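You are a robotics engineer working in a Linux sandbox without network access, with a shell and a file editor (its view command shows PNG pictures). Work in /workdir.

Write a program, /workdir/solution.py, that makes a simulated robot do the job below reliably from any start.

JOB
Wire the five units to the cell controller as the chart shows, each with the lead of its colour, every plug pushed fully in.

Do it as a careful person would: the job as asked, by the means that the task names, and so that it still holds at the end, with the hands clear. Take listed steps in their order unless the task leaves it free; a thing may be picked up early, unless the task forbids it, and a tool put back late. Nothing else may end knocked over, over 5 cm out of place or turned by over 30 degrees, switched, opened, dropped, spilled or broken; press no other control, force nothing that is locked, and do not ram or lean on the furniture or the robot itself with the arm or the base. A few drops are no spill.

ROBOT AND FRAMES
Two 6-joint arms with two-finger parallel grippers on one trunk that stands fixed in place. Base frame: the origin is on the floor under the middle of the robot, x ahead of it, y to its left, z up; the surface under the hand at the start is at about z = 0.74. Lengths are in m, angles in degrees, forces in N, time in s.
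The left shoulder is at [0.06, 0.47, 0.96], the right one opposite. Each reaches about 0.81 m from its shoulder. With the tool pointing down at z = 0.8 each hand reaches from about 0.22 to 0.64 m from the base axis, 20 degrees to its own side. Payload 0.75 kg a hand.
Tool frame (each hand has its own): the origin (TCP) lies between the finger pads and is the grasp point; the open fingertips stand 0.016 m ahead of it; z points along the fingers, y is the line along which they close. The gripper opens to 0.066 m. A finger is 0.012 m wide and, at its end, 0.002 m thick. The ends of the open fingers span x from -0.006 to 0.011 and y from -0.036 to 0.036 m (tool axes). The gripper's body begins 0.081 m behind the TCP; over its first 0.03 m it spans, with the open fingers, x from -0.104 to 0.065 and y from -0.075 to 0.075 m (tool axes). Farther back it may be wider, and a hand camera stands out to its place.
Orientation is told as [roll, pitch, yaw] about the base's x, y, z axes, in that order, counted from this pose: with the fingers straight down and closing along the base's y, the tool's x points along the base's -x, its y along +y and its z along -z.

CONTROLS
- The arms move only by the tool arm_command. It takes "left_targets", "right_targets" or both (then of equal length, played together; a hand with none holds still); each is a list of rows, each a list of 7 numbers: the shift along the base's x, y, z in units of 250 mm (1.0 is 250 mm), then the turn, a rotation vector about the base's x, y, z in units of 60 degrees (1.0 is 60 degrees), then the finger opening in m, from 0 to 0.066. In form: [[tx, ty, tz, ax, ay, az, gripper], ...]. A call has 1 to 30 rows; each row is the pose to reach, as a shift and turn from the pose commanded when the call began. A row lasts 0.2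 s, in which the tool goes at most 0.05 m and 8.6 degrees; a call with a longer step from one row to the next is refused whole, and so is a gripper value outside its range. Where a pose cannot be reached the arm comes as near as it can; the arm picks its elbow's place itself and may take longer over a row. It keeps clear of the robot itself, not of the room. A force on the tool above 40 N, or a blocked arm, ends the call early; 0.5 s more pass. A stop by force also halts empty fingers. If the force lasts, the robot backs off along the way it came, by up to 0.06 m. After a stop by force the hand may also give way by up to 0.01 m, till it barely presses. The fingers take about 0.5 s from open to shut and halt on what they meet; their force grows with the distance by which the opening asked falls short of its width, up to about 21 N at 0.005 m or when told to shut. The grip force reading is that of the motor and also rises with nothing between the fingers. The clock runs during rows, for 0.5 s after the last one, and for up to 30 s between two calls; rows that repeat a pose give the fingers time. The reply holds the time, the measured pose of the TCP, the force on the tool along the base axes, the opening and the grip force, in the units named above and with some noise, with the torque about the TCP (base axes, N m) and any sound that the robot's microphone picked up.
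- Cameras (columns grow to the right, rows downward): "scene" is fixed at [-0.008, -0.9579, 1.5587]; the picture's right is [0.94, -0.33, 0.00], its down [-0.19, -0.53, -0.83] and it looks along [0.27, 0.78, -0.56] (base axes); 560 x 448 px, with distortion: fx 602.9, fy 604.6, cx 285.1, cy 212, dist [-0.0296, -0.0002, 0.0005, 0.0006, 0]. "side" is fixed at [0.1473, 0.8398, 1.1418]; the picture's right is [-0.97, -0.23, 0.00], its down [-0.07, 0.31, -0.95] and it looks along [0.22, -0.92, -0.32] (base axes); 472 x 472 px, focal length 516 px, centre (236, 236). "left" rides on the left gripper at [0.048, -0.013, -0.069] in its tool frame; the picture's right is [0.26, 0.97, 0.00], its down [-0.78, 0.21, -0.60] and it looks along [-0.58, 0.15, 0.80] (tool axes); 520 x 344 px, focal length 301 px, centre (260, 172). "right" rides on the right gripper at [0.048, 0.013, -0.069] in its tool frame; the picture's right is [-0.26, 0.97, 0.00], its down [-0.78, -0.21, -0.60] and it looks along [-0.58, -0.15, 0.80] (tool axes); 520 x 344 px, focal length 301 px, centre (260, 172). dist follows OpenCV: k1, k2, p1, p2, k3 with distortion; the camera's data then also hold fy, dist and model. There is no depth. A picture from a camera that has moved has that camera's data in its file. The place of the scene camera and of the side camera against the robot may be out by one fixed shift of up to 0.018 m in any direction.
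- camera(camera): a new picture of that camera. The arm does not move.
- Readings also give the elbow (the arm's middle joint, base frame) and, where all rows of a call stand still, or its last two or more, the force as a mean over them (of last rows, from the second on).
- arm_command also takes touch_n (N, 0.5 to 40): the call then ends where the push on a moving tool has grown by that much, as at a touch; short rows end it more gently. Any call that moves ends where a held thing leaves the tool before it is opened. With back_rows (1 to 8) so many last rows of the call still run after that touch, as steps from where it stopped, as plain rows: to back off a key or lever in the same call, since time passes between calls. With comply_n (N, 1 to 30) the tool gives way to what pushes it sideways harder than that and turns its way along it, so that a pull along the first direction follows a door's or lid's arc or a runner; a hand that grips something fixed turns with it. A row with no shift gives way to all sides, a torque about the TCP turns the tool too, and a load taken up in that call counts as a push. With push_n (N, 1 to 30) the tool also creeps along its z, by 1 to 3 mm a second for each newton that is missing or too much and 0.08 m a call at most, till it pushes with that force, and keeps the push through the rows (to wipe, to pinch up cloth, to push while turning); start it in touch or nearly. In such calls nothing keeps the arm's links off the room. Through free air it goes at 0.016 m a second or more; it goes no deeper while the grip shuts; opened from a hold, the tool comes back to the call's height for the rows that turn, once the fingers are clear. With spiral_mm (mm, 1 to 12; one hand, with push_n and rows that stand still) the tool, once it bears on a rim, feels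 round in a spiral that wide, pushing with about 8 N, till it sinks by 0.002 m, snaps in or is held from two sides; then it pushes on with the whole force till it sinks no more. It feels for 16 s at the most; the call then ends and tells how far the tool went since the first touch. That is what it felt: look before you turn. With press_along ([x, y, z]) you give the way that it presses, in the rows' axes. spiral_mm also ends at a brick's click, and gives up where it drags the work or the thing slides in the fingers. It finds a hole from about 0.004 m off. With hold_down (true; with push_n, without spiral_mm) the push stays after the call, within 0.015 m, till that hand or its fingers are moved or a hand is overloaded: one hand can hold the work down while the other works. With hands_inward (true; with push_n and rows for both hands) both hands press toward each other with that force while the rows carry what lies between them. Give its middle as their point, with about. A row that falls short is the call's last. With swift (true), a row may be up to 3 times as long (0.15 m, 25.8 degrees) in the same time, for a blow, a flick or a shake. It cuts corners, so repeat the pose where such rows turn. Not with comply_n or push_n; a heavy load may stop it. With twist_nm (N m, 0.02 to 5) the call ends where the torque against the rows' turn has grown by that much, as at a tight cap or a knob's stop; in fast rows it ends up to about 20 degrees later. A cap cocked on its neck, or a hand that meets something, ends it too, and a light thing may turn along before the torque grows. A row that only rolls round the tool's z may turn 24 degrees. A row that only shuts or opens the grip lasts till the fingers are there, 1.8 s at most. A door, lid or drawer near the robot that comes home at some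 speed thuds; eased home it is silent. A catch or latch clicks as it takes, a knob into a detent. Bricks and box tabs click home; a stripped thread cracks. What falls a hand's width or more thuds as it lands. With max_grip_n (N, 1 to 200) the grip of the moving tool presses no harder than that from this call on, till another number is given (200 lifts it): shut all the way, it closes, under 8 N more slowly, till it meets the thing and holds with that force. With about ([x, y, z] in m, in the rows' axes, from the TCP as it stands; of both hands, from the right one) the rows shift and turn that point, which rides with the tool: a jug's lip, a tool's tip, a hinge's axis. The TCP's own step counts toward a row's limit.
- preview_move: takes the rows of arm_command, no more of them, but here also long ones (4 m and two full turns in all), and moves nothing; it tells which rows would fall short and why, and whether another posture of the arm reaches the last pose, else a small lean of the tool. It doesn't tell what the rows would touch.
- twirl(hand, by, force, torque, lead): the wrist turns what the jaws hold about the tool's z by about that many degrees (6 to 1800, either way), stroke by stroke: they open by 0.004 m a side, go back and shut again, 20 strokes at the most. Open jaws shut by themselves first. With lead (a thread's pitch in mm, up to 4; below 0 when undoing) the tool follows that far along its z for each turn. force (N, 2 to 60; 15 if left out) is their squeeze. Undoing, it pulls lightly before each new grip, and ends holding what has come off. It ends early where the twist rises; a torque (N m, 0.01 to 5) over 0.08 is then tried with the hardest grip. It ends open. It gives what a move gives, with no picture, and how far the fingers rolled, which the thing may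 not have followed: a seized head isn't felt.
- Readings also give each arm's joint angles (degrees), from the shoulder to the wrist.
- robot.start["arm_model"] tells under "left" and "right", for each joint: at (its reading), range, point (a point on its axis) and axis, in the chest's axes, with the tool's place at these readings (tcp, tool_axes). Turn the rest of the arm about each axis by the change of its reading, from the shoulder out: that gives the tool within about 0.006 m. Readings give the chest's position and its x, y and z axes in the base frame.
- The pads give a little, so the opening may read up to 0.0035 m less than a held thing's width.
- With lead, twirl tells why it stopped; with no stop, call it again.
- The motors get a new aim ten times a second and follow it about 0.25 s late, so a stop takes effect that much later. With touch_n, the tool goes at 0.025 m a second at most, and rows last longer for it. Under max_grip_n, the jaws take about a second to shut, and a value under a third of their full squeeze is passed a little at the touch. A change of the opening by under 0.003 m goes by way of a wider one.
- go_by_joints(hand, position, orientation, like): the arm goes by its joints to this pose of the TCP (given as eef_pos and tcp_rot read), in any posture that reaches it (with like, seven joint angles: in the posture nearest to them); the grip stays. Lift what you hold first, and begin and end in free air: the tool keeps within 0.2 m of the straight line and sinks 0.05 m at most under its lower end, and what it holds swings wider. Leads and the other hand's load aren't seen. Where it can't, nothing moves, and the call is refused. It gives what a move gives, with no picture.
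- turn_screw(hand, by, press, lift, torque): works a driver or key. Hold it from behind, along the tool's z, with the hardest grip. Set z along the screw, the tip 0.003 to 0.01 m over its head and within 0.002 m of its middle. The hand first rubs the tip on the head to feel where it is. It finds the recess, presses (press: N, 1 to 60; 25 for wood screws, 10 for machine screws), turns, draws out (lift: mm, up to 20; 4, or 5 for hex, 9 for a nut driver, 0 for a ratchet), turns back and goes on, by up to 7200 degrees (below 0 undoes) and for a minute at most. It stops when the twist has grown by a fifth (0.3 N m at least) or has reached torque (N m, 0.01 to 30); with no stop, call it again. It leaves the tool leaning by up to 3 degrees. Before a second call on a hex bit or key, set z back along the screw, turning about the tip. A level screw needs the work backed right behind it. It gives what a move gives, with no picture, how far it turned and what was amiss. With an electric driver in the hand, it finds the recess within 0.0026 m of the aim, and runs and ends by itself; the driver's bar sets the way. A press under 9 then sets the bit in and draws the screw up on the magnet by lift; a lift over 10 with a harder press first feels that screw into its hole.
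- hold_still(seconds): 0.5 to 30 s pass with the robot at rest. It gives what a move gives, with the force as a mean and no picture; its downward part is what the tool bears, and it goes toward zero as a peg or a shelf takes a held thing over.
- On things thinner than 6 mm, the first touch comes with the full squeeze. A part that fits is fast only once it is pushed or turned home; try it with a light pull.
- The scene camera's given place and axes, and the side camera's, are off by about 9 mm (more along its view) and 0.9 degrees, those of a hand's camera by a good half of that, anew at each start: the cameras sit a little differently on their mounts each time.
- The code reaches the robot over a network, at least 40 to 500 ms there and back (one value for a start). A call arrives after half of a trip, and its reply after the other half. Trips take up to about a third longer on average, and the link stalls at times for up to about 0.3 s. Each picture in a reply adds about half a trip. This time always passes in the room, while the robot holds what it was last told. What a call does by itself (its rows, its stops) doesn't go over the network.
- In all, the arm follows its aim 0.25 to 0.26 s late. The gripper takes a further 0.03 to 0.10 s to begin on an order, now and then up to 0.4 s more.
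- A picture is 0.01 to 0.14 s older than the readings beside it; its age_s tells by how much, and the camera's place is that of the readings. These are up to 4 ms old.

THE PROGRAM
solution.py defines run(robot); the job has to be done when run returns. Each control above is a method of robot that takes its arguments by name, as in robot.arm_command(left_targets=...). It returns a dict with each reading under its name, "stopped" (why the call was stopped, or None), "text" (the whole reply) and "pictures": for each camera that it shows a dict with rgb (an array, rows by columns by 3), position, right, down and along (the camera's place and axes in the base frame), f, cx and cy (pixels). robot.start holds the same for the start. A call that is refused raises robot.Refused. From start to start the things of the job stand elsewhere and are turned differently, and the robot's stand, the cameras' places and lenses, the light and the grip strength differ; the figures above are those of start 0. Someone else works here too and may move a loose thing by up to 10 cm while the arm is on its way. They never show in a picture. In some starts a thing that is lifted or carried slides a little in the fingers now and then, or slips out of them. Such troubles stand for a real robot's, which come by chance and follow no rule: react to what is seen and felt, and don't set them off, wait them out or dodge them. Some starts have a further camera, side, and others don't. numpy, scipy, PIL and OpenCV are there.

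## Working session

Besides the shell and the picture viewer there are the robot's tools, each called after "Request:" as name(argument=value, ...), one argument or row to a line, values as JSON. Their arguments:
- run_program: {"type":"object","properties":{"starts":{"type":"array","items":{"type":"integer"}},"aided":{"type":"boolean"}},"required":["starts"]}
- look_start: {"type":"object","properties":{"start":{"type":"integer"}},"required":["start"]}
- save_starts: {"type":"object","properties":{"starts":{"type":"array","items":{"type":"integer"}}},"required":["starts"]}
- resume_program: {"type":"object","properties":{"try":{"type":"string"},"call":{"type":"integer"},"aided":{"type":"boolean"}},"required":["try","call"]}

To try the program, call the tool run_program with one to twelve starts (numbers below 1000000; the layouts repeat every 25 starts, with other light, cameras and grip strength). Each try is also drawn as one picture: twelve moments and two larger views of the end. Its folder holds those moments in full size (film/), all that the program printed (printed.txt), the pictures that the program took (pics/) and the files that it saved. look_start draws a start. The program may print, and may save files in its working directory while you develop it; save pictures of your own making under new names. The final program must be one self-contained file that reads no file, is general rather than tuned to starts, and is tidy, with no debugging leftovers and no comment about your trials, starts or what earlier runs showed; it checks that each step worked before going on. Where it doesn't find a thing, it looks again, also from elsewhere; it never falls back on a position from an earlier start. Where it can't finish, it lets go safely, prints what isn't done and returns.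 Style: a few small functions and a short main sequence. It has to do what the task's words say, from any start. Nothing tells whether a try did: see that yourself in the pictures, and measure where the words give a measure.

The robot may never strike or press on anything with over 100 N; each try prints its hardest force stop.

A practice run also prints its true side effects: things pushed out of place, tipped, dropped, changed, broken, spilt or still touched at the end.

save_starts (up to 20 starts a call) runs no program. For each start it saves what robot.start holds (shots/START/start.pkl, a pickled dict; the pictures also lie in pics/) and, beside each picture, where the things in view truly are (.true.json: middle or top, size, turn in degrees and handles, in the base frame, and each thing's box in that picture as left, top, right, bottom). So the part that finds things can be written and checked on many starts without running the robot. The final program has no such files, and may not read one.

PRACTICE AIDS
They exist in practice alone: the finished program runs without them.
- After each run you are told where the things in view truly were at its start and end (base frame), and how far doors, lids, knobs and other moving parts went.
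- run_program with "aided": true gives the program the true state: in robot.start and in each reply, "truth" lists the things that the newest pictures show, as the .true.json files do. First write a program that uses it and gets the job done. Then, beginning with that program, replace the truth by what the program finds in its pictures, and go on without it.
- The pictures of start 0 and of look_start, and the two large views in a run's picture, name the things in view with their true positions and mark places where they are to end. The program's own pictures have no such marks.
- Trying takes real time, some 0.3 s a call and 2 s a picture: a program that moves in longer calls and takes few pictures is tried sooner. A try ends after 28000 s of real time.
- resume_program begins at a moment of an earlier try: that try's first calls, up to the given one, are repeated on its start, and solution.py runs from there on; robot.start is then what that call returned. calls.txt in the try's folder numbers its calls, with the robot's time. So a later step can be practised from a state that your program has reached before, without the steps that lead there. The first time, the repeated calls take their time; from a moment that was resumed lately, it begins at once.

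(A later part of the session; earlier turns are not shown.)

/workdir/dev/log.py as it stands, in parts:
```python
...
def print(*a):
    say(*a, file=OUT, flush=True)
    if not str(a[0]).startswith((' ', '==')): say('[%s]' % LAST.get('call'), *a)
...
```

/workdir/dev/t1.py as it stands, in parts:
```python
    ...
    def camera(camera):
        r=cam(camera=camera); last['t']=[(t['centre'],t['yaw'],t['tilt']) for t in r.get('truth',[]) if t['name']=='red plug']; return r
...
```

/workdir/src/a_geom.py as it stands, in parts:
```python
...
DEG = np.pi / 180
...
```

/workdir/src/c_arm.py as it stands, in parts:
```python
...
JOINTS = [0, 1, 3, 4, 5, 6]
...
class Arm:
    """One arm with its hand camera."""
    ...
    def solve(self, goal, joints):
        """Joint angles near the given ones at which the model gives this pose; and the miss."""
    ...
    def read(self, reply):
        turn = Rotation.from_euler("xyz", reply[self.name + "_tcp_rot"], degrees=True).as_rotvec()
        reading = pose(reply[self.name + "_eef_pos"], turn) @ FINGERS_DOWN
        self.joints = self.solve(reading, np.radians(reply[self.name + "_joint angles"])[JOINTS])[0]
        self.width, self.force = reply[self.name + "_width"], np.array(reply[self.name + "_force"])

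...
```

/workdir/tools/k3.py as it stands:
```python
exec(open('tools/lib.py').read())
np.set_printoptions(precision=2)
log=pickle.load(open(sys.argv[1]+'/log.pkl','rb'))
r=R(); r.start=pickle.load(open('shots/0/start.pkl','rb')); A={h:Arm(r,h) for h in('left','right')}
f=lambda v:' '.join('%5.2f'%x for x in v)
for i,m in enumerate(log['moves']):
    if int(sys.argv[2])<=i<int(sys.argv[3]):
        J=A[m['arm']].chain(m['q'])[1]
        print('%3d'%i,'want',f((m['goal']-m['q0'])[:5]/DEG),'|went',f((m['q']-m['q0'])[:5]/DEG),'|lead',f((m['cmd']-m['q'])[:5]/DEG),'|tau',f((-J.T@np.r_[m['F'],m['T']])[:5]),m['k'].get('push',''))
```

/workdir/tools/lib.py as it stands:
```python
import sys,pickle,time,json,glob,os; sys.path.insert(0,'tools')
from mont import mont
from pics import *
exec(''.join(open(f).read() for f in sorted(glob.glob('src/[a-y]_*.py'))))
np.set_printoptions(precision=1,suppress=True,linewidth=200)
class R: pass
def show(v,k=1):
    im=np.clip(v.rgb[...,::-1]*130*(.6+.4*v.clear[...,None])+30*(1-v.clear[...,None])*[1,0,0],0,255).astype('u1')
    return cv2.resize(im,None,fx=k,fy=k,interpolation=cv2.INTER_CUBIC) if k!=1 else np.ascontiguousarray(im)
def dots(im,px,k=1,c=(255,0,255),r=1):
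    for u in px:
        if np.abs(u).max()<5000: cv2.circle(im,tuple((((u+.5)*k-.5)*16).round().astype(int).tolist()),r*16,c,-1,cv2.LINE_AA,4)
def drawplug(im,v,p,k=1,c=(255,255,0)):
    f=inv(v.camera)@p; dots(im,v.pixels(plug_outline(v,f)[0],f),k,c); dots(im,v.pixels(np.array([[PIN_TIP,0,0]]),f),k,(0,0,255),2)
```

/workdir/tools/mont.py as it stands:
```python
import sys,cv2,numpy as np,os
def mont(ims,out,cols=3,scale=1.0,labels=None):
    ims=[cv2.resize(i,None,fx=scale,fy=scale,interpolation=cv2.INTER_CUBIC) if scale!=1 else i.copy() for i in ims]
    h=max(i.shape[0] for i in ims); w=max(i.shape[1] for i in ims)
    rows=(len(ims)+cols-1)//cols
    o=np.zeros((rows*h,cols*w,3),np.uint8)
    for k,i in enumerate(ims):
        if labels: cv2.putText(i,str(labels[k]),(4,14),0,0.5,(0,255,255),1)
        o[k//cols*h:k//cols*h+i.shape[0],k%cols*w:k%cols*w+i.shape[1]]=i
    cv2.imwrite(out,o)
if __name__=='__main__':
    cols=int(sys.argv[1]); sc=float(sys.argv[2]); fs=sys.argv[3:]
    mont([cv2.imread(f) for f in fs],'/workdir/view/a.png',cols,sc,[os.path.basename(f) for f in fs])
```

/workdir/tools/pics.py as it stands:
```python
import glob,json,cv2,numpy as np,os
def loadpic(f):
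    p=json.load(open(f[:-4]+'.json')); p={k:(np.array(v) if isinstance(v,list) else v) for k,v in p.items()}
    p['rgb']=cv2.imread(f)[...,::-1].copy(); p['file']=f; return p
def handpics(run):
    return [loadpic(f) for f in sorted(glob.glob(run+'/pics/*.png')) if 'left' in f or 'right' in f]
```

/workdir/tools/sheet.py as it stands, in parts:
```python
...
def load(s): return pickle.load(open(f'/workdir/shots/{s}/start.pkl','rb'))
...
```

```bash
cd /workdir && python tools/k3.py runs/008_start0 8 45; cat runs/008_start0/calls.txt | sed -n 20,60p | cut -c1-150
```

```text
  8 want -0.30  1.12  0.10 -0.79 -0.96 |went -0.19  1.15 -0.06 -0.81 -0.97 |lead -0.13  0.94 -1.57  0.42  0.35 |tau  0.43  1.11 -0.84 -0.06 -1.17 
  9 want -0.11  0.49  0.12 -0.25 -0.39 |went  0.01  0.48  0.22 -0.87 -0.69 |lead -0.29  0.95 -1.26  1.04  0.65 |tau -0.58  2.34  2.09  0.28  0.40 
 10 want  0.99 -2.40  1.88  0.36  0.84 |went  0.89 -2.61  1.76  0.74  0.91 |lead  0.10 -1.15 -1.14  0.97  0.98 |tau -1.02 -0.76  3.53  0.45  2.72 
 11 want -2.80 -6.60  9.28 -6.44 -10.96 |went -2.78 -6.72  9.33 -6.03 -11.16 |lead -0.10  1.27 -1.40  0.26  0.78 |tau -0.43  1.93  1.31  0.11  0.05 
 12 want -3.17  3.35 -5.84  2.43  0.78 |went -3.49  3.45 -5.63  2.90  0.68 |lead  0.12  1.17 -2.11  0.09  1.27 |tau  1.19 -0.46 -4.32 -0.47 -2.21 
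 13 want -1.04  0.90 -3.00  1.42  0.67 |went -0.83  1.02 -3.05  0.98  0.91 |lead -0.08  1.05 -2.07  0.54  1.04 |tau  0.56 -0.93 -4.22 -0.57 -2.07 
 14 want -0.20 -0.12  0.04  0.45 -0.24 |went -0.38 -0.23 -0.03  1.23 -0.22 |lead  0.10 -1.13 -1.35 -0.24  0.62 |tau -0.51 -2.60 -0.15 -0.10  0.51 
 15 want  0.18  0.11  0.07 -0.78 -0.02 |went  0.12 -0.07  0.03 -1.06 -0.24 |lead  0.46  1.35 -1.27 -0.26  0.99 |tau -0.39  2.89  3.04  0.40  0.77 
 16 want  0.05  0.07  0.19 -0.22 -0.08 |went  0.16  0.14  0.19 -0.68 -0.24 |lead  0.32  1.28 -1.27  0.21  0.78 |tau -0.30  2.60  2.84  0.42  0.70 
 17 want -0.11 -0.07  0.00  0.47  0.16 |went -0.11 -0.13  0.06  1.12  0.20 |lead  0.16 -0.97 -1.71 -0.15  1.15 |tau -0.42 -3.27 -1.19 -0.27  0.49 
 18 want  0.00  0.06 -0.06 -0.65 -0.03 |went  0.05  0.19 -0.15 -1.24  0.02 |lead  0.27  1.12 -1.93  0.14  0.78 |tau  1.44 -0.09 -3.14 -0.31 -2.11 
 19 want  0.07 -0.12 -0.19  0.94  0.60 |went  0.20 -0.15 -0.00  1.28  0.45 |lead  0.33 -0.94 -2.21  0.11  1.30 |tau  0.38 -3.88 -2.40 -0.33 -0.16 
 20 want -0.13  0.03 -0.18 -0.33  0.15 |went -0.04 -0.05 -0.24 -0.63  0.35 |lead -0.07  0.90 -2.16  0.11  1.11 |tau  0.57 -0.56 -2.95 -0.45 -1.41 
 21 want -0.10  0.09  0.05  0.30 -0.20 |went -0.03  0.28 -0.03 -0.08 -0.29 |lead -0.14  1.17 -1.36  0.79  0.80 |tau -0.77  2.28  2.01  0.27  0.44 
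 22 want  0.07 -0.25 -0.04 -0.01  0.39 |went  0.01 -0.47  0.01  0.37  0.67 |lead  0.22 -0.91 -2.03  0.23  0.92 |tau  0.16 -2.96 -1.24 -0.28  0.14 
 23 want  0.06  0.22 -0.05 -0.38 -0.28 |went  0.04  0.20 -0.05 -0.56 -0.87 |lead  0.25  1.41 -2.04  0.41  1.11 |tau -0.16  0.79 -1.09 -0.14 -0.95 
 24 want  0.02  0.02  0.00  0.18  0.59 |went  0.01  0.03  0.12  0.06  0.46 |lead  0.17  0.64 -1.87  0.82  1.65 |tau -0.27  0.60  1.51  0.28  0.91 
 25 want  0.02 -0.07  0.04 -0.21 -0.17 |went -0.01  0.02 -0.02  0.27  0.33 |lead  0.19 -0.98 -1.44  0.05  0.75 |tau -0.66 -2.06  0.73 -0.12  0.98 
 26 want  0.03 -0.09  0.06 -0.48 -0.49 |went  0.01 -0.01 -0.06 -0.56 -0.34 |lead  0.20 -1.06 -1.26  0.13  0.60 |tau -0.36 -1.84  1.81  0.11  1.33 
 27 want  0.02 -0.08  0.12  0.08 -0.15 |went  0.02 -0.06  0.07  0.56 -0.09 |lead  0.14 -1.08 -1.21 -0.05  0.53 |tau -0.10 -2.69  0.01 -0.04  0.55 
 28 want -0.43  0.53 -0.98 -0.10  0.16 |went -0.43  0.63 -0.91 -0.23 -0.05 |lead -0.05  1.12 -2.04 -0.21  1.15 |tau  0.95 -0.18 -4.47 -0.51 -2.37 0
 29 want -0.36  0.36 -1.14  1.45  0.87 |went -0.29  0.17 -0.46  0.81  0.14 |lead -0.40  1.25 -2.77  0.24  1.60 |tau -0.51 -1.34 -5.80 -1.00 -2.54 3
 30 want -0.31  0.39 -1.08  0.81  0.72 |went -0.13  0.35 -0.72  0.42  0.53 |lead -0.79  0.95 -2.55 -0.35  1.00 |tau -1.00 -1.35 -7.34 -1.27 -3.38 6
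 31 want -0.28  0.25 -0.60 -0.00  0.06 |went -0.09  0.32 -0.48 -0.72  0.08 |lead -1.07  0.68 -2.42 -0.52  0.70 |tau -2.03 -1.07 -6.68 -1.63 -3.09 9
 32 want -0.26  0.10 -0.57  1.22  0.42 |went -0.09  0.09 -0.36  0.80  0.36 |lead -1.34  0.62 -2.63 -1.01  0.71 |tau -2.57 -3.01 -9.68 -1.99 -4.03 12
 33 want -0.18 -0.09  0.10  0.04 -0.41 |went -0.03 -0.07  0.32 -0.50 -0.50 |lead -1.68 -1.92 -2.02 -1.38  0.26 |tau -6.67 -1.96 -0.88 -1.62  0.91 16
 34 want -0.05 -0.09  0.26 -0.76 -0.48 |went  0.03 -0.05  0.24 -1.21 -0.54 |lead -1.95 -2.15 -1.93 -2.16  0.18 |tau -8.12 -2.95 -0.91 -1.86  1.50 20
 35 want  0.00 -0.00  0.00 -0.00 -0.00 |went  0.15 -0.04  0.19 -0.81 -0.07 |lead -0.05  0.10 -1.78  0.61  0.81 |tau -1.11  0.54  0.93 -0.15  0.73 0
 36 want  1.96 -4.86  3.96  0.36  1.63 |went  1.97 -4.73  3.43 -0.06  1.74 |lead  0.24 -1.21 -0.68  0.37  0.83 |tau -1.55 -0.78  3.89  0.46  2.80 
 37 want -17.56 -41.21  4.41 51.06 45.94 |went -17.60 -41.12  3.74 51.70 46.59 |lead  0.12 -0.16 -0.39 -0.42 -0.02 |tau -0.48 -1.70 -3.53  0.24 -1.10 
 38 want 13.38 10.70 -11.53 -23.39 16.84 |went 13.23 10.37 -12.07 -23.22 17.16 |lead  0.24  0.28 -0.23 -0.44 -0.14 |tau  0.70 -1.02 -2.54 -0.05 -1.01 
 39 want 14.78  8.63 -11.90 -25.55 13.83 |went 14.78  8.24 -12.00 -25.51 14.15 |lead  0.21  0.39  0.32 -0.26 -0.57 |tau -0.05 -1.10 -3.39 -0.15 -1.65 
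 40 want -13.30 -10.46 12.92 22.80 -17.77 |went -13.37 -10.42 11.81 23.01 -17.09 |lead  0.16 -0.11  0.50 -0.50 -0.62 |tau  0.14  0.61  3.05 -0.19  1.47 
 41 want -14.63 -7.98 12.25 25.35 -14.41 |went -14.76 -7.59 11.63 25.62 -14.05 |lead  0.34 -0.39  0.84 -0.49 -0.73 |tau  0.68  0.14  3.01 -0.31  1.70 
 42 want 24.56 34.10 13.06 -50.80 -42.98 |went 24.67 33.79 14.56 -52.06 -43.89 |lead -0.02  1.40 -1.01  0.76  0.29 |tau -0.11  2.33  2.29  0.41  0.23 
 43 want -5.05  5.38 -4.32 -1.02 -2.80 |went -4.73  5.36 -3.77 -1.32 -3.19 |lead -0.24  1.43 -2.00  1.05  0.69 |tau  0.25  0.53 -2.40 -0.46 -1.57 
 44 want -0.36  1.30 -0.35 -0.99 -0.93 |went -0.20  1.53 -0.52 -0.74 -0.51 |lead -0.25  1.19 -1.66  0.81  0.27 |tau  0.57  0.03 -2.94 -0.48 -1.78 
20 42.9 s arm_command
21 44.1 s hold_still
22 44.4 s camera
23 49.2 s arm_command
24 50.5 s hold_still
25 50.7 s camera
26 53.9 s arm_command
27 55.2 s hold_still
28 55.5 s camera
29 57.0 s arm_command
30 58.2 s arm_command
31 59.5 s hold_still
32 59.8 s camera
33 61.6 s arm_command
34 62.8 s arm_command
35 64.1 s hold_still
36 64.5 s camera
37 67.5 s arm_command
38 68.8 s hold_still
39 69.0 s camera
40 71.2 s arm_command
41 72.5 s hold_still
42 72.8 s camera
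43 74.9 s arm_command
44 75.9 s arm_command
45 76.9 s arm_command
46 78.2 s hold_still
47 78.4 s camera
48 79.8 s arm_command
49 80.8 s arm_command
50 81.8 s arm_command
51 83.1 s hold_still
52 83.4 s camera
53 84.8 s arm_command
54 85.7 s arm_command
55 86.7 s arm_command
56 88.0 s hold_still
57 88.2 s camera
58 89.7 s arm_command
59 90.7 s arm_command
60 91.7 s arm_command
```

```bash
cd /workdir && grep -l spiral runs/*/solution.py; grep -n "spiral\|push_n\|go_by_joints" runs/*/solution.py | head; cat runs/006_start0/printed.txt | cut -c1-170 | tail -60
```

```text
start seen 5 corr [15.9 17.2 -1.1 -2.6  1.7  0.4] w 66.0 F [ 2.7 -3.1  2.9] [([0.397, 0.206, 0.747], -70.0, 90), ([0.421, 0.14, 0.747], -70.0, 90)]
[-74.7 110.    7.3  -0.3   0.1  20.4]
   move True [-4.2  4.8 -4.4  0.7  0.3 -0.5] slack [ 0.   0.1 -1.4  0.5  0.5 -0.3] F [ 2.5 -4.8  3.9]
hover seen 1 corr [ 2.7  4.6 -0.1  0.7  0.3  0.5] w 30.0 F [ 0.9 -4.   4.4] [([0.397, 0.206, 0.747], -70.0, 90), ([0.421, 0.14, 0.747], -70.0, 90)]
[-98.9 177.2   7.4  -0.4   0.2  19.6]
   move True [ 2.1 -4.   2.1 -0.5 -0.7 -0.1] slack [-0.1  0.1 -1.   1.3  0.6 -1.2] F [-0.3 -1.1  4.8]
low seen 1 corr [-1.  -0.5 -0.2 -0.1 -0.1 -0.2] w 30.0 F [-0.9  0.4  4.9] [([0.397, 0.206, 0.747], -70.0, 90), ([0.421, 0.14, 0.747], -70.0, 90)]
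[-101.8  175.5    7.8   -0.9   -1.    18.8] 0.6061590207651082
   move True [-1.6  2.8 -1.7  0.4  0.2 -0.2] slack [-0.1  0.1 -1.5  1.7  0.6 -1.3] F [ 1.3 -3.8  4.9]
   move True [-1.2  1.  -0.4  0.2  0.2  0.2] slack [-0.1  0.1 -1.6  1.3  0.4 -1. ] F [-3.   5.5 -3.5]
down seen 1 corr [ 0.2 -0.8  0.6 -0.1 -0.1 -0.1] w 30.0 F [-2.4  4.6 -3.6] [([0.397, 0.206, 0.747], -70.0, 90), ([0.421, 0.14, 0.747], -70.0, 90)]
[-102.9  175.4    8.    -0.1    0.6   19.5] 0.5215559534781765
H [-0.2 -0.3  0.  -0.1  0.5  0.7]
shut seen 1 corr [-0.1 -0.2  0.3 -0.1 -0.  -0.1] w 14.1 F [ 0.2  1.  -0.5] [([0.397, 0.205, 0.748], -70.0, 90), ([0.421, 0.14, 0.747], -70.0, 90)]
  H [-1.2 -0.3  0.4 -0.7  1.5  0.2] P [-103.5  174.     9.4   -1.     1.3   19.1] 0.5
   move True [ 0.7 -3.   3.2 -0.7 -0.1 -0.2] slack [-0.1  0.5 -1.3  0.8  0.7 -0.6] F [ 8.  -8.7 -6.7]
up seen 1 corr [-0.6  0.2  0.4  0.   0.   0.1] w 14.1 F [ 7.4 -9.4 -6.4] [([0.386, 0.202, 0.811], -70.0, 90), ([0.421, 0.14, 0.747], -70.0, 90)]
  H [-1.  -0.4  0.4 -0.8  2.1 -0.1] P [-113.3  171.1   73.    -2.     2.    18.7] 0.68
   move True [-5.   6.2 -8.   1.2  1.2  0. ] slack [-0.1  0.1 -2.1  0.2  0.5  0.2] F [-6.3  8.   5.2]
30 seen 1 corr [ 1.1 -0.1 -0.9  0.  -0.   0.1] w 14.1 F [-7.2  7.1  4.4] [([0.441, 0.161, 0.771], -89.0, 91), ([0.421, 0.14, 0.747], -70.0, 90)]
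  H [-1.4 -0.3  0.7 -0.8  1.9  0.3] P [-58.4 131.4  33.1   1.3   0.8   0.5] 0.71
   move True [ 2.9 -1.9  1.4 -0.7 -0.5  0.5] slack [-0.  -0.1 -1.7  0.7  0.6 -0.8] F [-8.9 11.1  4.6]
12 seen 0 corr [ 0.3 -0.3  0.2 -0.1  0.   0. ] w 14.1 F [-9.5  8.5  4.5] [([0.466, 0.152, 0.781], -89.0, 92), ([0.421, 0.14, 0.747], -70.0, 90)]
  H [-1.5 -0.4  0.7 -1.   1.9  0.2] P [-32.8 122.6  43.4  -1.   -0.5   0.3] 0.7
   move True [ 0.4 -0.2 -0.6 -0.2  0.  -0.1] slack [ 0.1 -0.1 -1.7  0.6  0.9 -0.8] F [-10.3  11.6   3.3]
   move True [-0.1 -0.1 -0.3 -0.   0.  -0.1] slack [ 0.1 -0.1 -1.7  0.7  1.  -0.7] F [-4.5  3.8  0.8]
3 seen 0 corr [ 0.2 -0.1  0.2 -0.1  0.  -0.1] w 14.1 F [-2.8  3.9  0.1] [([0.472, 0.154, 0.78], -89.0, 92), ([0.421, 0.14, 0.747], -70.0, 90)]
  H [-1.5 -0.4  0.7 -1.1  1.7  0.2] P [-26.8 124.8  41.6  -0.2  -0.2  -0.1] 0.51
   move True [-2.1 -0.1 -0.2  0.2  0.2 -0.2] slack [ 0.1 -0.1 -1.7  0.7  1.  -0.7] F [-15.1  11.8   6. ]
d0 seen 0 corr [ 0.1 -0.   0.1  0.   0.1  0.1] w 14.1 F [-14.6  11.    5.2] [([0.472, 0.154, 0.78], -89.0, 91), ([0.421, 0.14, 0.747], -70.0, 90)]
  H [-1.6 -0.4  0.9 -1.1  2.2  0.2] P [-26.2 124.9  41.7   0.2   0.8  -0.2] 0.56
   move True [-4.6 -0.4 -0.3  0.3  0.4  0. ] slack [ 0.1 -0.1 -1.7  0.7  1.  -0.7] F [-18.2  11.5   9.9]
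d-0.003 seen 0 corr [ 0.  -0.2 -0.1 -0.1  0.   0. ] w 14.1 F [-19.3   9.6   9.6] [([0.473, 0.154, 0.78], -89.0, 92), ([0.421, 0.14, 0.747], -70.0, 90)]
  H [-1.6 -0.3  0.7 -1.4  1.6  0.8] P [-25.7 124.5  41.3  -0.1   0.3   0.7] 0.57
   move True [-6.9 -1.  -2.3  0.3  0.9  0.2] slack [ 0.1 -0.1 -1.7  0.7  1.  -0.7] F [-24.3  15.6   9.2]
d-0.006 seen 0 corr [ 0.2  0.1 -0.6  0.   0.   0.1] w 14.3 F [-23.9  15.4  10.4] [([0.473, 0.153, 0.777], -88.0, 98), ([0.421, 0.14, 0.747], -70.0, 90)]
  H [-2.4 -0.2  1.5 -1.3 -3.4  1.6] P [-25.8 124.3  39.6   0.1  -4.2   1.6] 0.61
   move True [-6.7  0.2 -3.5  0.2  0.9  0.4] slack [ 0.1 -0.1 -1.7  0.7  1.  -0.7] F [-24.4  17.2  10.2]
d-0.009 seen 0 corr [ 0.3  0.  -0.5  0.   0.   0.1] w 14.3 F [-22.6  16.5   9.8] [([0.476, 0.154, 0.777], -88.0, 103), ([0.421, 0.14, 0.747], -70.0, 90)]
  H [-2.9 -0.3  2.  -2.2 -7.5  1.2] P [-23.1 125.3  38.9  -0.8  -8.2   1.4] 0.55
   move True [-8.3  0.4 -4.8  0.3  1.2  0.6] slack [ 0.1 -0.1 -1.7  0.7  1.  -0.7] F [-27.6  19.3  10.1]
d-0.012 seen 0 corr [ 0.3 -0.1 -0.4 -0.  -0.   0. ] w 14.4 F [-27.   17.3   9.7] [([0.477, 0.154, 0.776], -88.0, 106), ([0.421, 0.14, 0.747], -70.0, 90)]
  H [-3.3 -0.3  2.4 -1.5 -7.8  1.7] P [-22.1 125.4  38.1  -0.1  -8.3   1.9] 0.58
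   move True [-10.6   0.   -5.5   0.4   1.6   0.6] slack [ 0.1 -0.1 -1.7  0.7  1.  -0.7] F [-30.9  19.8  10.1]
d-0.015 seen 0 corr [ 0.3  0.  -0.4  0.1 -0.   0. ] w 14.4 F [-28.7  18.2   8.9] [([0.477, 0.154, 0.775], -88.0, 108), ([0.421, 0.14, 0.747], -70.0, 90)]
  H [-3.8 -0.3  2.6 -1.5 -8.6  2. ] P [-21.9 125.2  37.7   0.1  -8.8   2.3] 0.52
   move False [-12.6   0.2  -6.6   0.5   1.8   0.8] slack [ 0.1 -0.1 -1.7  0.7  1.  -0.7] F [ 0.7 -2.2  2.7]
d-0.018 seen 0 corr [-0.1  0.   0.1 -0.  -0.1 -0.1] w 14.4 F [ 1.3 -2.3  1.3] [([0.477, 0.154, 0.774], -88.0, 111), ([0.421, 0.14, 0.747], -70.0, 90)]
  H [-4.2 -0.3  2.8 -1.4 -9.4  1.9] P [-21.8 125.4  37.3   0.3  -9.4   2.3] 0.55
   move True [-0.   0.1 -0.   0.1  0.   0. ] slack [ 0.1 -0.1 -1.7  0.7  1.  -0.7] F [-0.2 -0.5  1.7]
open seen 0 corr [ 0.1 -0.1  0.1 -0.1  0.  -0. ] w 30.0 F [-1.8  2.2 -0.1] [([0.475, 0.155, 0.779], -89.0, 99), ([0.421, 0.14, 0.747], -70.0, 90)]
   move True [ 0.6  0.3 -2.  -0.  -0.  -0.3] slack [ 0.2 -0.4 -1.8  0.9  1.5 -0.7] F [10.4 -9.9 -6.2]
away seen 0 corr [-0.6  0.7  0.6  0.  -0.   0. ] w 30.0 F [ 9.2 -9.5 -7. ] [([0.475, 0.155, 0.779], -89.0, 99), ([0.421, 0.14, 0.747], -70.0, 90)]
[-14.8 125.3  41.7  -3.1  -0.1   0.7] 0.3508294584857948
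```

```bash
cd /workdir && python - <<'E'
import pickle,numpy as np
s=pickle.load(open('shots/0/start.pkl','rb'))
print({k:v for k,v in s.items() if k not in('pictures','arm_model','text')})
print(s['text'][:1500])
print({k:v for k,v in s['pictures']['left'].items() if k!='rgb'})
print(s['arm_model']['left'])
E
cat runs/008_start0/pics/024_left.json 2>/dev/null | head -c 800; ls runs/008_start0/pics | sed -n 20,30p
```

```text
{'stopped': None, 't': 0.0, 'left_eef_pos': [0.3013, 0.1867, 1.0906], 'left_tcp_rot': [0.6, 0.5, 0.0], 'left_force': [0.1, -1.3, 0.6], 'left_ft_torque': [0.0, -0.01, 0.02], 'left_width': 0.066, 'left_finger_force': 0.1, 'left_joint angles': [49.6, 3.3, 0.0, 80.1, 0.1, 97.4, 49.5], 'left_elbow': [0.1076, 0.4131, 1.2535], 'right_eef_pos': [0.3369, -0.1082, 1.0316], 'right_tcp_rot': [-0.5, 0.4, 0.0], 'right_force': [0.5, 0.1, 0.1], 'right_ft_torque': [-0.02, 0.01, -0.01], 'right_width': 0.0658, 'right_finger_force': 0.1, 'right_joint angles': [52.5, 19.9, 0.0, 68.3, 0.0, 92.5, 52.5], 'right_elbow': [0.1563, -0.3448, 1.2197], 'chest position': [-0.0, 0.0, 0.9598], 'chest axes': [[1.0, 0.0, 0.0], [0.0, 1.0, 0.0], [0.0, 0.0, 1.0]]}
t: 0.0
left_eef_pos: [0.3013, 0.1867, 1.0906]
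left_tcp_rot: [0.6, 0.5, 0.0]
left_force: [0.1, -1.3, 0.6]
left_ft_torque: [0.0, -0.01, 0.02]
left_width: 0.066
left_finger_force: 0.1
left_joint angles: [49.6, 3.3, 0.0, 80.1, 0.1, 97.4, 49.5]
left_elbow: [0.1076, 0.4131, 1.2535]
right_eef_pos: [0.3369, -0.1082, 1.0316]
right_tcp_rot: [-0.5, 0.4, 0.0]
right_force: [0.5, 0.1, 0.1]
right_ft_torque: [-0.02, 0.01, -0.01]
right_width: 0.0658
right_finger_force: 0.1
right_joint angles: [52.5, 19.9, 0.0, 68.3, 0.0, 92.5, 52.5]
right_elbow: [0.1563, -0.3448, 1.2197]
chest position: [-0.0, 0.0, 0.9598]
chest axes: [[1.0, 0.0, 0.0], [0.0, 1.0, 0.0], [0.0, 0.0, 1.0]]
{'position': array([0.2539, 0.1729, 1.1606]), 'right': array([-0.2578,  0.9661,  0.0125]), 'down': array([0.7806, 0.2007, 0.5918]), 'along': array([ 0.5693,  0.1624, -0.8059]), 'f': 301.2, 'cx': 260.0, 'cy': 172.0, 'age_s': 0.015}
{'at': [49.56, 3.31, 0.0, 80.1, 0.06, 97.36, 49.53], 'range': [[-175.0, 175.0], [-104.0, 70.0], [0.0, 0.0], [2.0, 178.0], [-175.0, 175.0], [-105.0, 126.0], [-175.0, 175.0]], 'point': [[0.06, 0.47, -0.048], [0.06, 0.47, 0.0], [0.06, 0.47, 0.0], [0.1098, 0.4116, 0.2961], [0.2387, 0.2604, 0.319], [0.3031, 0.1848, 0.3305], [0.3021, 0.1858, 0.2257]], 'axis': [[0.0, 0.0, -1.0], [0.7611, 0.6487, 0.0], [0.0, 0.0, 0.0], [0.7611, 0.6487, 0.0], [-0.6444, 0.756, -0.1147], [0.7611, 0.6486, -0.001], [0.0094, -0.0096, 0.9999]], 'slides': [False, False, False, False, False, False, False], 'tcp': [0.3013, 0.1867, 0.1307], 'tool_axes': [[-1.0, -0.0002, 0.0086], [-0.0002, 1.0, 0.0096], [-0.0086, 0.0096, -0.9999]]}
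{"position": [0.2829, 0.2781, 1.13], "right": [-0.21, 0.9608, -0.1807], "down": [0.7976, 0.2753, 0.5368], "along": [0.5655, -0.0314, -0.8242], "f": 301.2, "cx": 260.0, "cy": 172.0, "age_s": 0.02}020_right.png
024_left.json
024_left.png
028_right.json
028_right.png
032_left.json
032_left.png
035_left.json
035_left.png
040_left.json
040_left.png
```

```bash
cd /workdir && cat runs/005_start0/solution.py | tail -40; cut -c1-200 runs/005_start0/printed.txt | head -50
```

```text
IDX=[0,1,3,4,5,6]
class Kin:
    def __init__(s,start,h):
        m=start['arm_model'][h]; c=np.array(start['chest position'])
        s.at=np.radians(np.array(m['at'])[IDX]); s.pt=np.array(m['point'])[IDX]+c; s.ax=np.array(m['axis'])[IDX]
        s.ax/=np.linalg.norm(s.ax,axis=1)[:,None]
        s.p=np.array(m['tcp'])+c; s.R=Rot.from_matrix(np.array(m['tool_axes']).T).as_matrix()
    def fk(s,q):
        R=np.eye(3); t=np.zeros(3); A=[];P=[]
        for a,p,d in zip(s.ax,s.pt,q-s.at):
            A.append(R@a);P.append(R@p+t)
            r=Rot.from_rotvec(a*d).as_matrix(); t=t+R@(p-r@p); R=R@r
        tcp=R@s.p+t; A=np.array(A)
        return tcp,R@s.R,np.vstack([np.cross(A,tcp-np.array(P)).T,A.T])
    def ik(s,p,R,q):
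        for _ in range(30):
            t,r,J=s.fk(q); e=np.r_[p-t,Rot.from_matrix(R@r.T).as_rotvec()]
            q=q+np.clip(np.linalg.solve(J.T@J+1e-6*np.eye(6),J.T@e),-.3,.3)
        return q
def rpy2R(a): return Rot.from_euler('xyz',a,degrees=True).as_matrix()@R0
import pickle
def run(robot):
    log=[('start',dict(robot.start))]
    K={h:Kin(robot.start,h) for h in('left','right')}
    cmd={h:(np.array(robot.start[h+'_eef_pos']),rpy2R(robot.start[h+'_tcp_rot'])) for h in K}
    def go(T,g=0.066,tag='',hold=0):
        dd={h:(T[h][0]-cmd[h][0],Rot.from_matrix(T[h][1]@cmd[h][1].T).as_rotvec(degrees=True)) for h in T}
        n=max(int(max(np.linalg.norm(d)/.04,np.linalg.norm(rv)/7))+1 for d,rv in dd.values())
        rep=robot.arm_command(**{h+'_targets':[[float(x) for x in (*(d*min(k/n,1)/0.25),*(rv*min(k/n,1)/60),g)] for k in range(1,n+1+hold)] for h,(d,rv) in dd.items()})
        cmd.update(T); e=dict(rep); e['cmd']=dict(cmd); log.append((tag,e)); return rep
    go({h:(np.array([.36,.25*s,.86]),rpy2R([0,20,0])) for h,s in(('left',1),('right',-1))})
    for g in (.066,.045,.03,.015):
        go(dict(cmd),g,hold=2)
        for h in K: log[-1][1]['pictures'].update(robot.camera(camera=h)['pictures'])
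    go({'left':(np.array([.44,.12,.83]),rpy2R([0,-30,0])),'right':(np.array([.42,-.3,.83]),rpy2R([0,-20,0]))})
    q0={h:K[h].ik(*cmd[h],np.radians(np.array(log[-1][1][h+'_joint angles'])[IDX])) for h in K}
    amp=np.radians([.7,2.4,1.6,1.6,1.6,1.6])
    for a in [1,.8,.6,.4,.2,0,-.2,-.4,-.6,-.8,-1,-1,-.8,-.6,-.4,-.2,0,.2,.4,.6,.8,1,1,-1,1,-.8,.8,-.6,.6]:
        go({h:K[h].fk(q0[h]+a*amp)[:2] for h in K},tag='f')
    pickle.dump(log,open('log.pkl','wb'))
```

```bash
cd /workdir && cat > solution.py <<'E'
import numpy as np
from scipy.spatial.transform import Rotation as Rot
np.set_printoptions(precision=2,suppress=True,linewidth=200)
def run(robot):
    def show(tag,r):
        print(tag,'%.1f'%r['t'],np.array(r['left_eef_pos'])*1000,np.array(r['left_tcp_rot']),np.array(r['left_joint angles'])[[0,1,3,4,5,6]],np.array(r['left_force']))
    def go(d,n=1,hold=0,rv=(0,0,0),**k):
        rows=[[*(np.array(d)*min(i/n,1)/250),*(np.array(rv)*min(i/n,1)/60),0.03] for i in range(1,n+1+hold)]
        return robot.arm_command(left_targets=[[float(x) for x in r] for r in rows],**k)
    show('go',go((100,-60,-240),8,rv=(0,-24,0)))
    for i in range(2): show('hold',robot.hold_still(seconds=.5))
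    for i in range(6): show('zero',go((0,0,0)))
    for i in range(8): show('x+2',go((2,0,0)))
    for i in range(4): show('zero',go((0,0,0)))
    for i in range(5): show('x+2h',go((2,0,0),1,2))
    p=robot.camera(camera='left'); print({k:v for k,v in p.items() if k!='pictures'}, {k:v for k,v in p['pictures']['left'].items() if k!='rgb'})
E
```

```text
(no output)
```

Request:
run_program(
  starts=[0],
)

```text
start 0: the program ran to its end; ended at 30 s after 27 calls; force stops 0; side effects: none; picture: runs/009_start0/film.png
truly, at the start (base frame, m): blue lead middle [0.335, 0.336, 0.743]; blue plug middle [0.468, 0.364, 0.747], turned -93.0 degrees; blue plug middle [0.464, 0.294, 0.747], turned -93.0 degrees; red lead middle [0.285, 0.129, 0.743]; red plug middle [0.397, 0.206, 0.747], turned -70.0 degrees; red plug middle [0.421, 0.14, 0.747], turned -70.0 degrees; black lead middle [0.319, 0.011, 0.743]; black plug middle [0.446, 0.06, 0.747], turned -83.0 degrees; black plug middle [0.454, -0.009, 0.747], turned -88.0 degrees; yellow lead middle [0.334, -0.071, 0.743]; yellow plug middle [0.47, -0.067, 0.747], turned -102.0 degrees; yellow plug middle [0.454, -0.135, 0.747], turned -103.0 degrees; green lead middle [0.319, -0.281, 0.743]; green plug middle [0.441, -0.22, 0.747], turned -79.0 degrees; green plug middle [0.455, -0.289, 0.747], turned -79.0 degrees; wiring chart middle [0.722, -0.021, 0.873], turned -94.0 degrees
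truly, at the end (base frame, m): blue lead middle [0.335, 0.336, 0.743]; blue plug middle [0.468, 0.364, 0.747], turned -93.0 degrees; blue plug middle [0.464, 0.294, 0.747], turned -93.0 degrees; red lead middle [0.285, 0.129, 0.743]; red plug middle [0.397, 0.206, 0.747], turned -70.0 degrees; red plug middle [0.421, 0.14, 0.747], turned -70.0 degrees; black lead middle [0.319, 0.011, 0.743]; black plug middle [0.446, 0.06, 0.747], turned -83.0 degrees; black plug middle [0.454, -0.009, 0.747], turned -88.0 degrees; yellow lead middle [0.334, -0.071, 0.743]; yellow plug middle [0.47, -0.067, 0.747], turned -102.0 degrees; yellow plug middle [0.454, -0.135, 0.747], turned -103.0 degrees; green lead middle [0.319, -0.281, 0.743]; green plug middle [0.441, -0.22, 0.747], turned -79.0 degrees; green plug middle [0.455, -0.289, 0.747], turned -79.0 degrees; wiring chart middle [0.722, -0.021, 0.873], turned -94.0 degrees
 52.8  25.1  99.5 -27.6  44.1  71. ] [0.3 0.5 3.5]
zero 7.8 [398.9 129.4 853.1] [  0.1 -23.8   0.1] [ 52.8  25.1  99.5 -27.6  44.1  71. ] [1.  0.5 3.8]
zero 8.8 [398.8 129.5 853.1] [  0.2 -23.7   0.1] [ 52.8  25.1  99.5 -27.6  44.1  71. ] [0.5 0.6 4.6]
zero 9.7 [398.7 129.6 852.9] [  0.2 -23.7   0.1] [ 52.8  25.1  99.5 -27.6  44.1  71. ] [0.6 0.1 3.1]
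zero 10.7 [398.6 129.6 852.7] [  0.2 -23.7   0.1] [ 52.9  25.1  99.5 -27.6  44.1  71. ] [-0.2  0.2  3.5]
x+2 11.6 [398.6 129.6 852.6] [  0.3 -23.7  -0.1] [ 52.9  25.2  99.5 -27.6  44.1  70.9] [-6.1  6.8  1.7]
x+2 12.6 [399.5 130.3 850.7] [  0.5 -23.5  -0.2] [ 52.7  25.4  99.4 -27.5  44.1  70.6] [-9.2 10.7 -0.2]
x+2 13.6 [401.5 130.5 849.9] [  0.5 -23.5  -0.2] [ 52.5  25.7  99.2 -27.4  44.1  70.4] [-9.7 10.4  0.8]
x+2 14.5 [403.2 130.6 850.3] [  0.5 -23.5  -0.3] [ 52.3  25.8  98.9 -27.3  44.1  70.1] [-9.2 11.4  0.6]
x+2 15.5 [406.1 130.6 850. ] [  0.5 -23.5  -0.3] [ 52.   26.1  98.5 -27.2  44.1  69.6] [-9.1 11.7  0.6]
x+2 16.5 [408.1 130.4 850.4] [  0.4 -23.6  -0.3] [ 51.8  26.2  98.1 -27.1  44.1  69.3] [-9.2 10.3  0.3]
x+2 17.5 [410.5 131.  850.7] [  0.4 -23.6  -0.2] [ 51.5  26.4  97.8 -26.9  44.2  68.9] [-9.3 11.2  0.2]
x+2 18.5 [412.6 130.9 849.9] [  0.5 -23.6  -0.2] [ 51.3  26.6  97.5 -26.9  44.2  68.7] [-9.3 11.3  0.9]
zero 19.5 [412.9 130.7 850. ] [  0.4 -23.6  -0.2] [ 51.3  26.7  97.4 -26.9  44.2  68.7] [-8.7 10.5  1.2]
zero 20.4 [413.1 130.5 850.2] [  0.4 -23.6  -0.2] [ 51.3  26.7  97.3 -26.9  44.3  68.7] [-8.3  9.7  0.6]
zero 21.4 [413.2 130.6 850.5] [  0.4 -23.6  -0.1] [ 51.3  26.7  97.3 -26.9  44.3  68.7] [-7.5  8.8  2. ]
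zero 22.4 [413.4 130.5 850.6] [  0.4 -23.6  -0.1] [ 51.3  26.7  97.2 -26.9  44.3  68.7] [-7.7  8.9  1.3]
x+2h 23.8 [414.7 130.6 850. ] [  0.4 -23.6  -0.2] [ 51.1  26.9  97.  -26.8  44.3  68.3] [-10.1  11.5   1.4]
x+2h 25.1 [416.  130.8 850.6] [  0.4 -23.6  -0.3] [ 50.9  26.9  96.8 -26.7  44.3  68.1] [-9.1 11.3  0.4]
x+2h 26.5 [418.1 130.4 850.1] [  0.5 -23.6  -0.3] [ 50.8  27.2  96.4 -26.6  44.4  67.7] [-9.5 10.3  0.7]
x+2h 27.9 [420.  130.1 850.3] [  0.5 -23.6  -0.3] [ 50.6  27.5  96.  -26.4  44.5  67.4] [-10.   11.3   1.5]
x+2h 29.2 [422.2 130.7 850.2] [  0.5 -23.5  -0.2] [ 50.3  27.6  95.7 -26.3  44.6  67.1] [-10.1  11.9   0.9]
{'stopped': None, 'text': 'taken', 'taken': ''} {'position': array([0.35, 0.12, 0.9 ]), 'right': array([-0.24,  0.97, -0.09]), 'down': array([0.47, 0.2 , 0.86]), 'along': array([ 0.85,  0.16, -0.5 ]), 'f': 301.2, 'cx': 260.0, 'cy': 172.0, 'age_s': 0.026}
```

```bash
cd /workdir && cat > tools/k5.py <<'E'
exec(open('tools/lib.py').read())
np.set_printoptions(precision=2)
f=lambda v:' '.join('%5.2f'%x for x in v)
for run in sys.argv[1:]:
    log=pickle.load(open(run+'/log.pkl','rb'))
    r=R(); r.start=log[0][1]
    for h in('left',):
        a=Arm(r,h)
        for tag,e in log[1:]:
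            if tag!='f': continue
            q0=a.joints; a.read(e); C=np.eye(4); C[:3,3],C[:3,:3]=e['cmd'][h]
            c=a.solve(C,a.joints)[0]
            print('went',f((a.joints-q0)/DEG),'|lead',f((c-a.joints)/DEG),'|read-fit',f((np.radians(e[h+'_joint angles'])[JOINTS]-a.joints)/DEG))
E
python tools/k5.py runs/005_start0
```

```text
went  2.19 29.90 17.67 -36.95 -57.13 30.52 |lead  0.26  0.94 -0.93  0.84  0.92 -0.48 |read-fit -0.06  0.06 -0.01  0.01 -0.00 -0.05
went -0.01  0.17  0.03 -0.02 -0.18 -0.36 |lead  0.13  0.29 -1.29  0.55  0.79 -0.44 |read-fit  0.05 -0.02  0.06 -0.07 -0.02  0.02
went -0.03 -0.00  0.04 -0.41 -0.47 -0.04 |lead  0.02 -0.19 -1.64  0.63  0.94 -0.72 |read-fit -0.03 -0.02  0.02 -0.06  0.05  0.16
went -0.17  0.02 -0.09 -0.11 -0.12 -0.62 |lead  0.05 -0.69 -1.88  0.42  0.74 -0.42 |read-fit  0.04 -0.03  0.11 -0.15 -0.13  0.08
went -0.06 -0.07 -0.44  0.01 -0.07 -0.60 |lead -0.03 -1.10 -1.76  0.09  0.48 -0.14 |read-fit  0.01  0.03  0.05 -0.16 -0.06  0.07
went -0.07 -0.45 -0.34 -0.52 -0.46 -0.10 |lead -0.10 -1.13 -1.73  0.30  0.63 -0.36 |read-fit -0.03  0.08 -0.01  0.07  0.00 -0.02
went -0.19 -0.50 -0.24 -0.12 -0.31 -0.35 |lead -0.05 -1.12 -1.81  0.09  0.62 -0.34 |read-fit -0.04  0.08  0.04 -0.02  0.02  0.02
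went -0.08 -0.58 -0.31 -0.71 -0.50  0.07 |lead -0.11 -1.02 -1.82  0.48  0.80 -0.72 |read-fit -0.05  0.06  0.05 -0.11 -0.08  0.05
went -0.10 -0.22 -0.57 -0.27 -0.12 -0.43 |lead -0.15 -1.28 -1.57  0.44  0.60 -0.61 |read-fit  0.04  0.08 -0.08 -0.03  0.04  0.19
went -0.29 -0.67 -0.14 -0.15 -0.35 -0.45 |lead -0.00 -1.09 -1.75  0.27  0.64 -0.48 |read-fit  0.03  0.05  0.05  0.02 -0.11  0.04
went -0.04 -0.23 -0.61 -0.20 -0.07 -0.47 |lead -0.10 -1.33 -1.46  0.15  0.39 -0.33 |read-fit -0.02 -0.02  0.06 -0.08 -0.14  0.11
went -0.03 -0.08  0.11 -0.13 -0.15  0.09 |lead -0.07 -1.25 -1.57  0.28  0.54 -0.42 |read-fit  0.01  0.07 -0.04  0.05  0.02  0.02
went -0.02 -0.00 -0.06  0.13 -0.19  0.11 |lead  0.09 -0.77 -1.19  0.47  1.06 -0.21 |read-fit  0.02 -0.03  0.02 -0.08 -0.09  0.01
went  0.07 -0.06  0.13  0.05  0.52  0.22 |lead  0.16 -0.23 -1.00  0.74  0.86 -0.11 |read-fit  0.05  0.03 -0.01 -0.13 -0.01  0.09
went  0.25 -0.01  0.26  0.41  0.31  0.75 |lead  0.05  0.27 -0.94  0.64  0.87 -0.54 |read-fit  0.01  0.04  0.03  0.05 -0.01 -0.06
went  0.11 -0.00  0.47  0.08  0.22  0.48 |lead  0.08  0.75 -1.09  0.88  0.97 -0.70 |read-fit  0.00  0.04 -0.04 -0.03  0.07  0.06
went  0.10  0.07  0.45  0.41  0.11  0.06 |lead  0.13  1.16 -1.21  0.80  1.18 -0.44 |read-fit  0.00  0.07  0.01 -0.03 -0.05  0.10
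went  0.10  0.54  0.38  0.37  0.49  0.51 |lead  0.17  1.10 -1.27  0.75  1.01 -0.62 |read-fit  0.00  0.04  0.04 -0.10 -0.04 -0.01
went  0.10  0.46  0.32  0.31  0.10  0.06 |lead  0.20  1.12 -1.27  0.75  1.22 -0.36 |read-fit  0.00  0.07  0.02 -0.02  0.06  0.03
went  0.21  0.53  0.13  0.24  0.32  0.69 |lead  0.14  1.07 -1.08  0.84  1.22 -0.73 |read-fit -0.01 -0.06 -0.01  0.05 -0.06 -0.05
went  0.14  0.43  0.36  0.64  0.70 -0.09 |lead  0.14  1.12 -1.11  0.52  0.84 -0.31 |read-fit  0.05  0.01  0.03 -0.09 -0.06  0.14
went  0.24  0.58  0.32  0.05  0.32  0.77 |lead  0.03  1.02 -1.12  0.79  0.84 -0.77 |read-fit  0.01  0.03  0.11 -0.14 -0.08  0.17
went  0.01  0.03  0.15  0.02 -0.08  0.15 |lead  0.03  0.99 -1.27  0.77  0.92 -0.92 |read-fit  0.00  0.00 -0.04  0.04 -0.00  0.02
went -1.38 -2.67 -2.93 -2.31 -2.56 -4.39 |lead  0.01 -1.14 -1.54 -0.13  0.29  0.28 |read-fit -0.02 -0.02  0.09  0.04 -0.04  0.01
went  1.42  2.53  2.92  2.00  2.37  4.25 |lead -0.01  1.13 -1.26  1.07  1.12 -0.78 |read-fit -0.03 -0.05  0.07 -0.06 -0.11  0.06
went -1.10 -2.15 -2.15 -2.15 -2.29 -2.98 |lead -0.17 -1.04 -1.99  0.35  0.53 -0.68 |read-fit -0.04 -0.00  0.12 -0.10 -0.11  0.14
went  1.02  1.52  1.87  1.98  1.94  2.45 |lead -0.07  1.28 -1.30  0.93  1.15 -0.56 |read-fit -0.05  0.08 -0.05  0.02 -0.05 -0.01
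went -0.80 -1.28 -1.00 -2.08 -1.75 -1.75 |lead -0.25 -0.79 -2.54  0.76  0.66 -1.05 |read-fit -0.05 -0.04  0.15 -0.11 -0.10  0.05
went  0.60  0.84  0.97  1.56  1.22  1.99 |lead -0.01  1.25 -1.59  1.12  1.37 -1.12 |read-fit -0.05  0.02 -0.02  0.03 -0.02 -0.14
```

```bash
cd /workdir && cat > solution.py <<'E'
import numpy as np
np.set_printoptions(precision=2,suppress=True,linewidth=200)
def run(robot):
    out=open('log.txt','w')
    def show(tag,r):
        print(tag,*['%.1f'%x for x in np.r_[np.array(r['left_eef_pos'])*1000,r['left_tcp_rot']]],'|',*['%.1f'%x for x in np.array(r['left_joint angles'])[[0,1,3,4,5,6]]],'|',*['%.0f'%x for x in r['left_force']],file=out,flush=True)
    def go(d,n=1,hold=0,rv=(0,0,0),**k):
        rows=[[*(np.array(d)*min(i/n,1)/250),*(np.array(rv)*min(i/n,1)/60),0.03] for i in range(1,n+1+hold)]
        return robot.arm_command(left_targets=[[float(x) for x in r] for r in rows],**k)
    show('go',go((100,-60,-240),8,rv=(0,-24,0)))
    for i in range(6): show('tinyrot',go((0,0,0),rv=np.ones(3)*.01*(-1)**i))
    for i in range(6): show('tinyx',go(np.ones(3)*.02*(-1)**i))
    for i in range(6): show('rot.3',go((0,0,0),rv=np.ones(3)*.3*(-1)**i))
    for i in range(10): show('x20',go((20*(-1)**i,0,0),2))
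    for i in range(10): show('x20r',go((20*(-1)**i,0,0),2,rv=(0,2*(-1)**i,0)))
    for i in range(10): show('x20r+zero',(go((20*(-1)**i,0,0),2,rv=(0,2*(-1)**i,0)),go((0,0,0)))[1])
E
```

```text
(no output)
```

Request:
run_program(
  starts=[0],
)

```text
start 0: the program ran to its end; ended at 66 s after 59 calls; force stops 0; side effects: none; picture: runs/010_start0/film.png
truly, at the start (base frame, m): blue lead middle [0.335, 0.336, 0.743]; blue plug middle [0.468, 0.364, 0.747], turned -93.0 degrees; blue plug middle [0.464, 0.294, 0.747], turned -93.0 degrees; red lead middle [0.285, 0.129, 0.743]; red plug middle [0.397, 0.206, 0.747], turned -70.0 degrees; red plug middle [0.421, 0.14, 0.747], turned -70.0 degrees; black lead middle [0.319, 0.011, 0.743]; black plug middle [0.446, 0.06, 0.747], turned -83.0 degrees; black plug middle [0.454, -0.009, 0.747], turned -88.0 degrees; yellow lead middle [0.334, -0.071, 0.743]; yellow plug middle [0.47, -0.067, 0.747], turned -102.0 degrees; yellow plug middle [0.454, -0.135, 0.747], turned -103.0 degrees; green lead middle [0.319, -0.281, 0.743]; green plug middle [0.441, -0.22, 0.747], turned -79.0 degrees; green plug middle [0.455, -0.289, 0.747], turned -79.0 degrees; wiring chart middle [0.722, -0.021, 0.873], turned -94.0 degrees
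truly, at the end (base frame, m): blue lead middle [0.335, 0.336, 0.743]; blue plug middle [0.468, 0.364, 0.747], turned -93.0 degrees; blue plug middle [0.464, 0.294, 0.747], turned -93.0 degrees; red lead middle [0.285, 0.129, 0.743]; red plug middle [0.397, 0.206, 0.747], turned -70.0 degrees; red plug middle [0.421, 0.14, 0.747], turned -70.0 degrees; black lead middle [0.319, 0.011, 0.743]; black plug middle [0.446, 0.06, 0.747], turned -83.0 degrees; black plug middle [0.454, -0.009, 0.747], turned -88.0 degrees; yellow lead middle [0.334, -0.071, 0.743]; yellow plug middle [0.47, -0.067, 0.747], turned -102.0 degrees; yellow plug middle [0.454, -0.135, 0.747], turned -103.0 degrees; green lead middle [0.319, -0.281, 0.743]; green plug middle [0.441, -0.22, 0.747], turned -79.0 degrees; green plug middle [0.455, -0.289, 0.747], turned -79.0 degrees; wiring chart middle [0.722, -0.021, 0.873], turned -94.0 degrees
```

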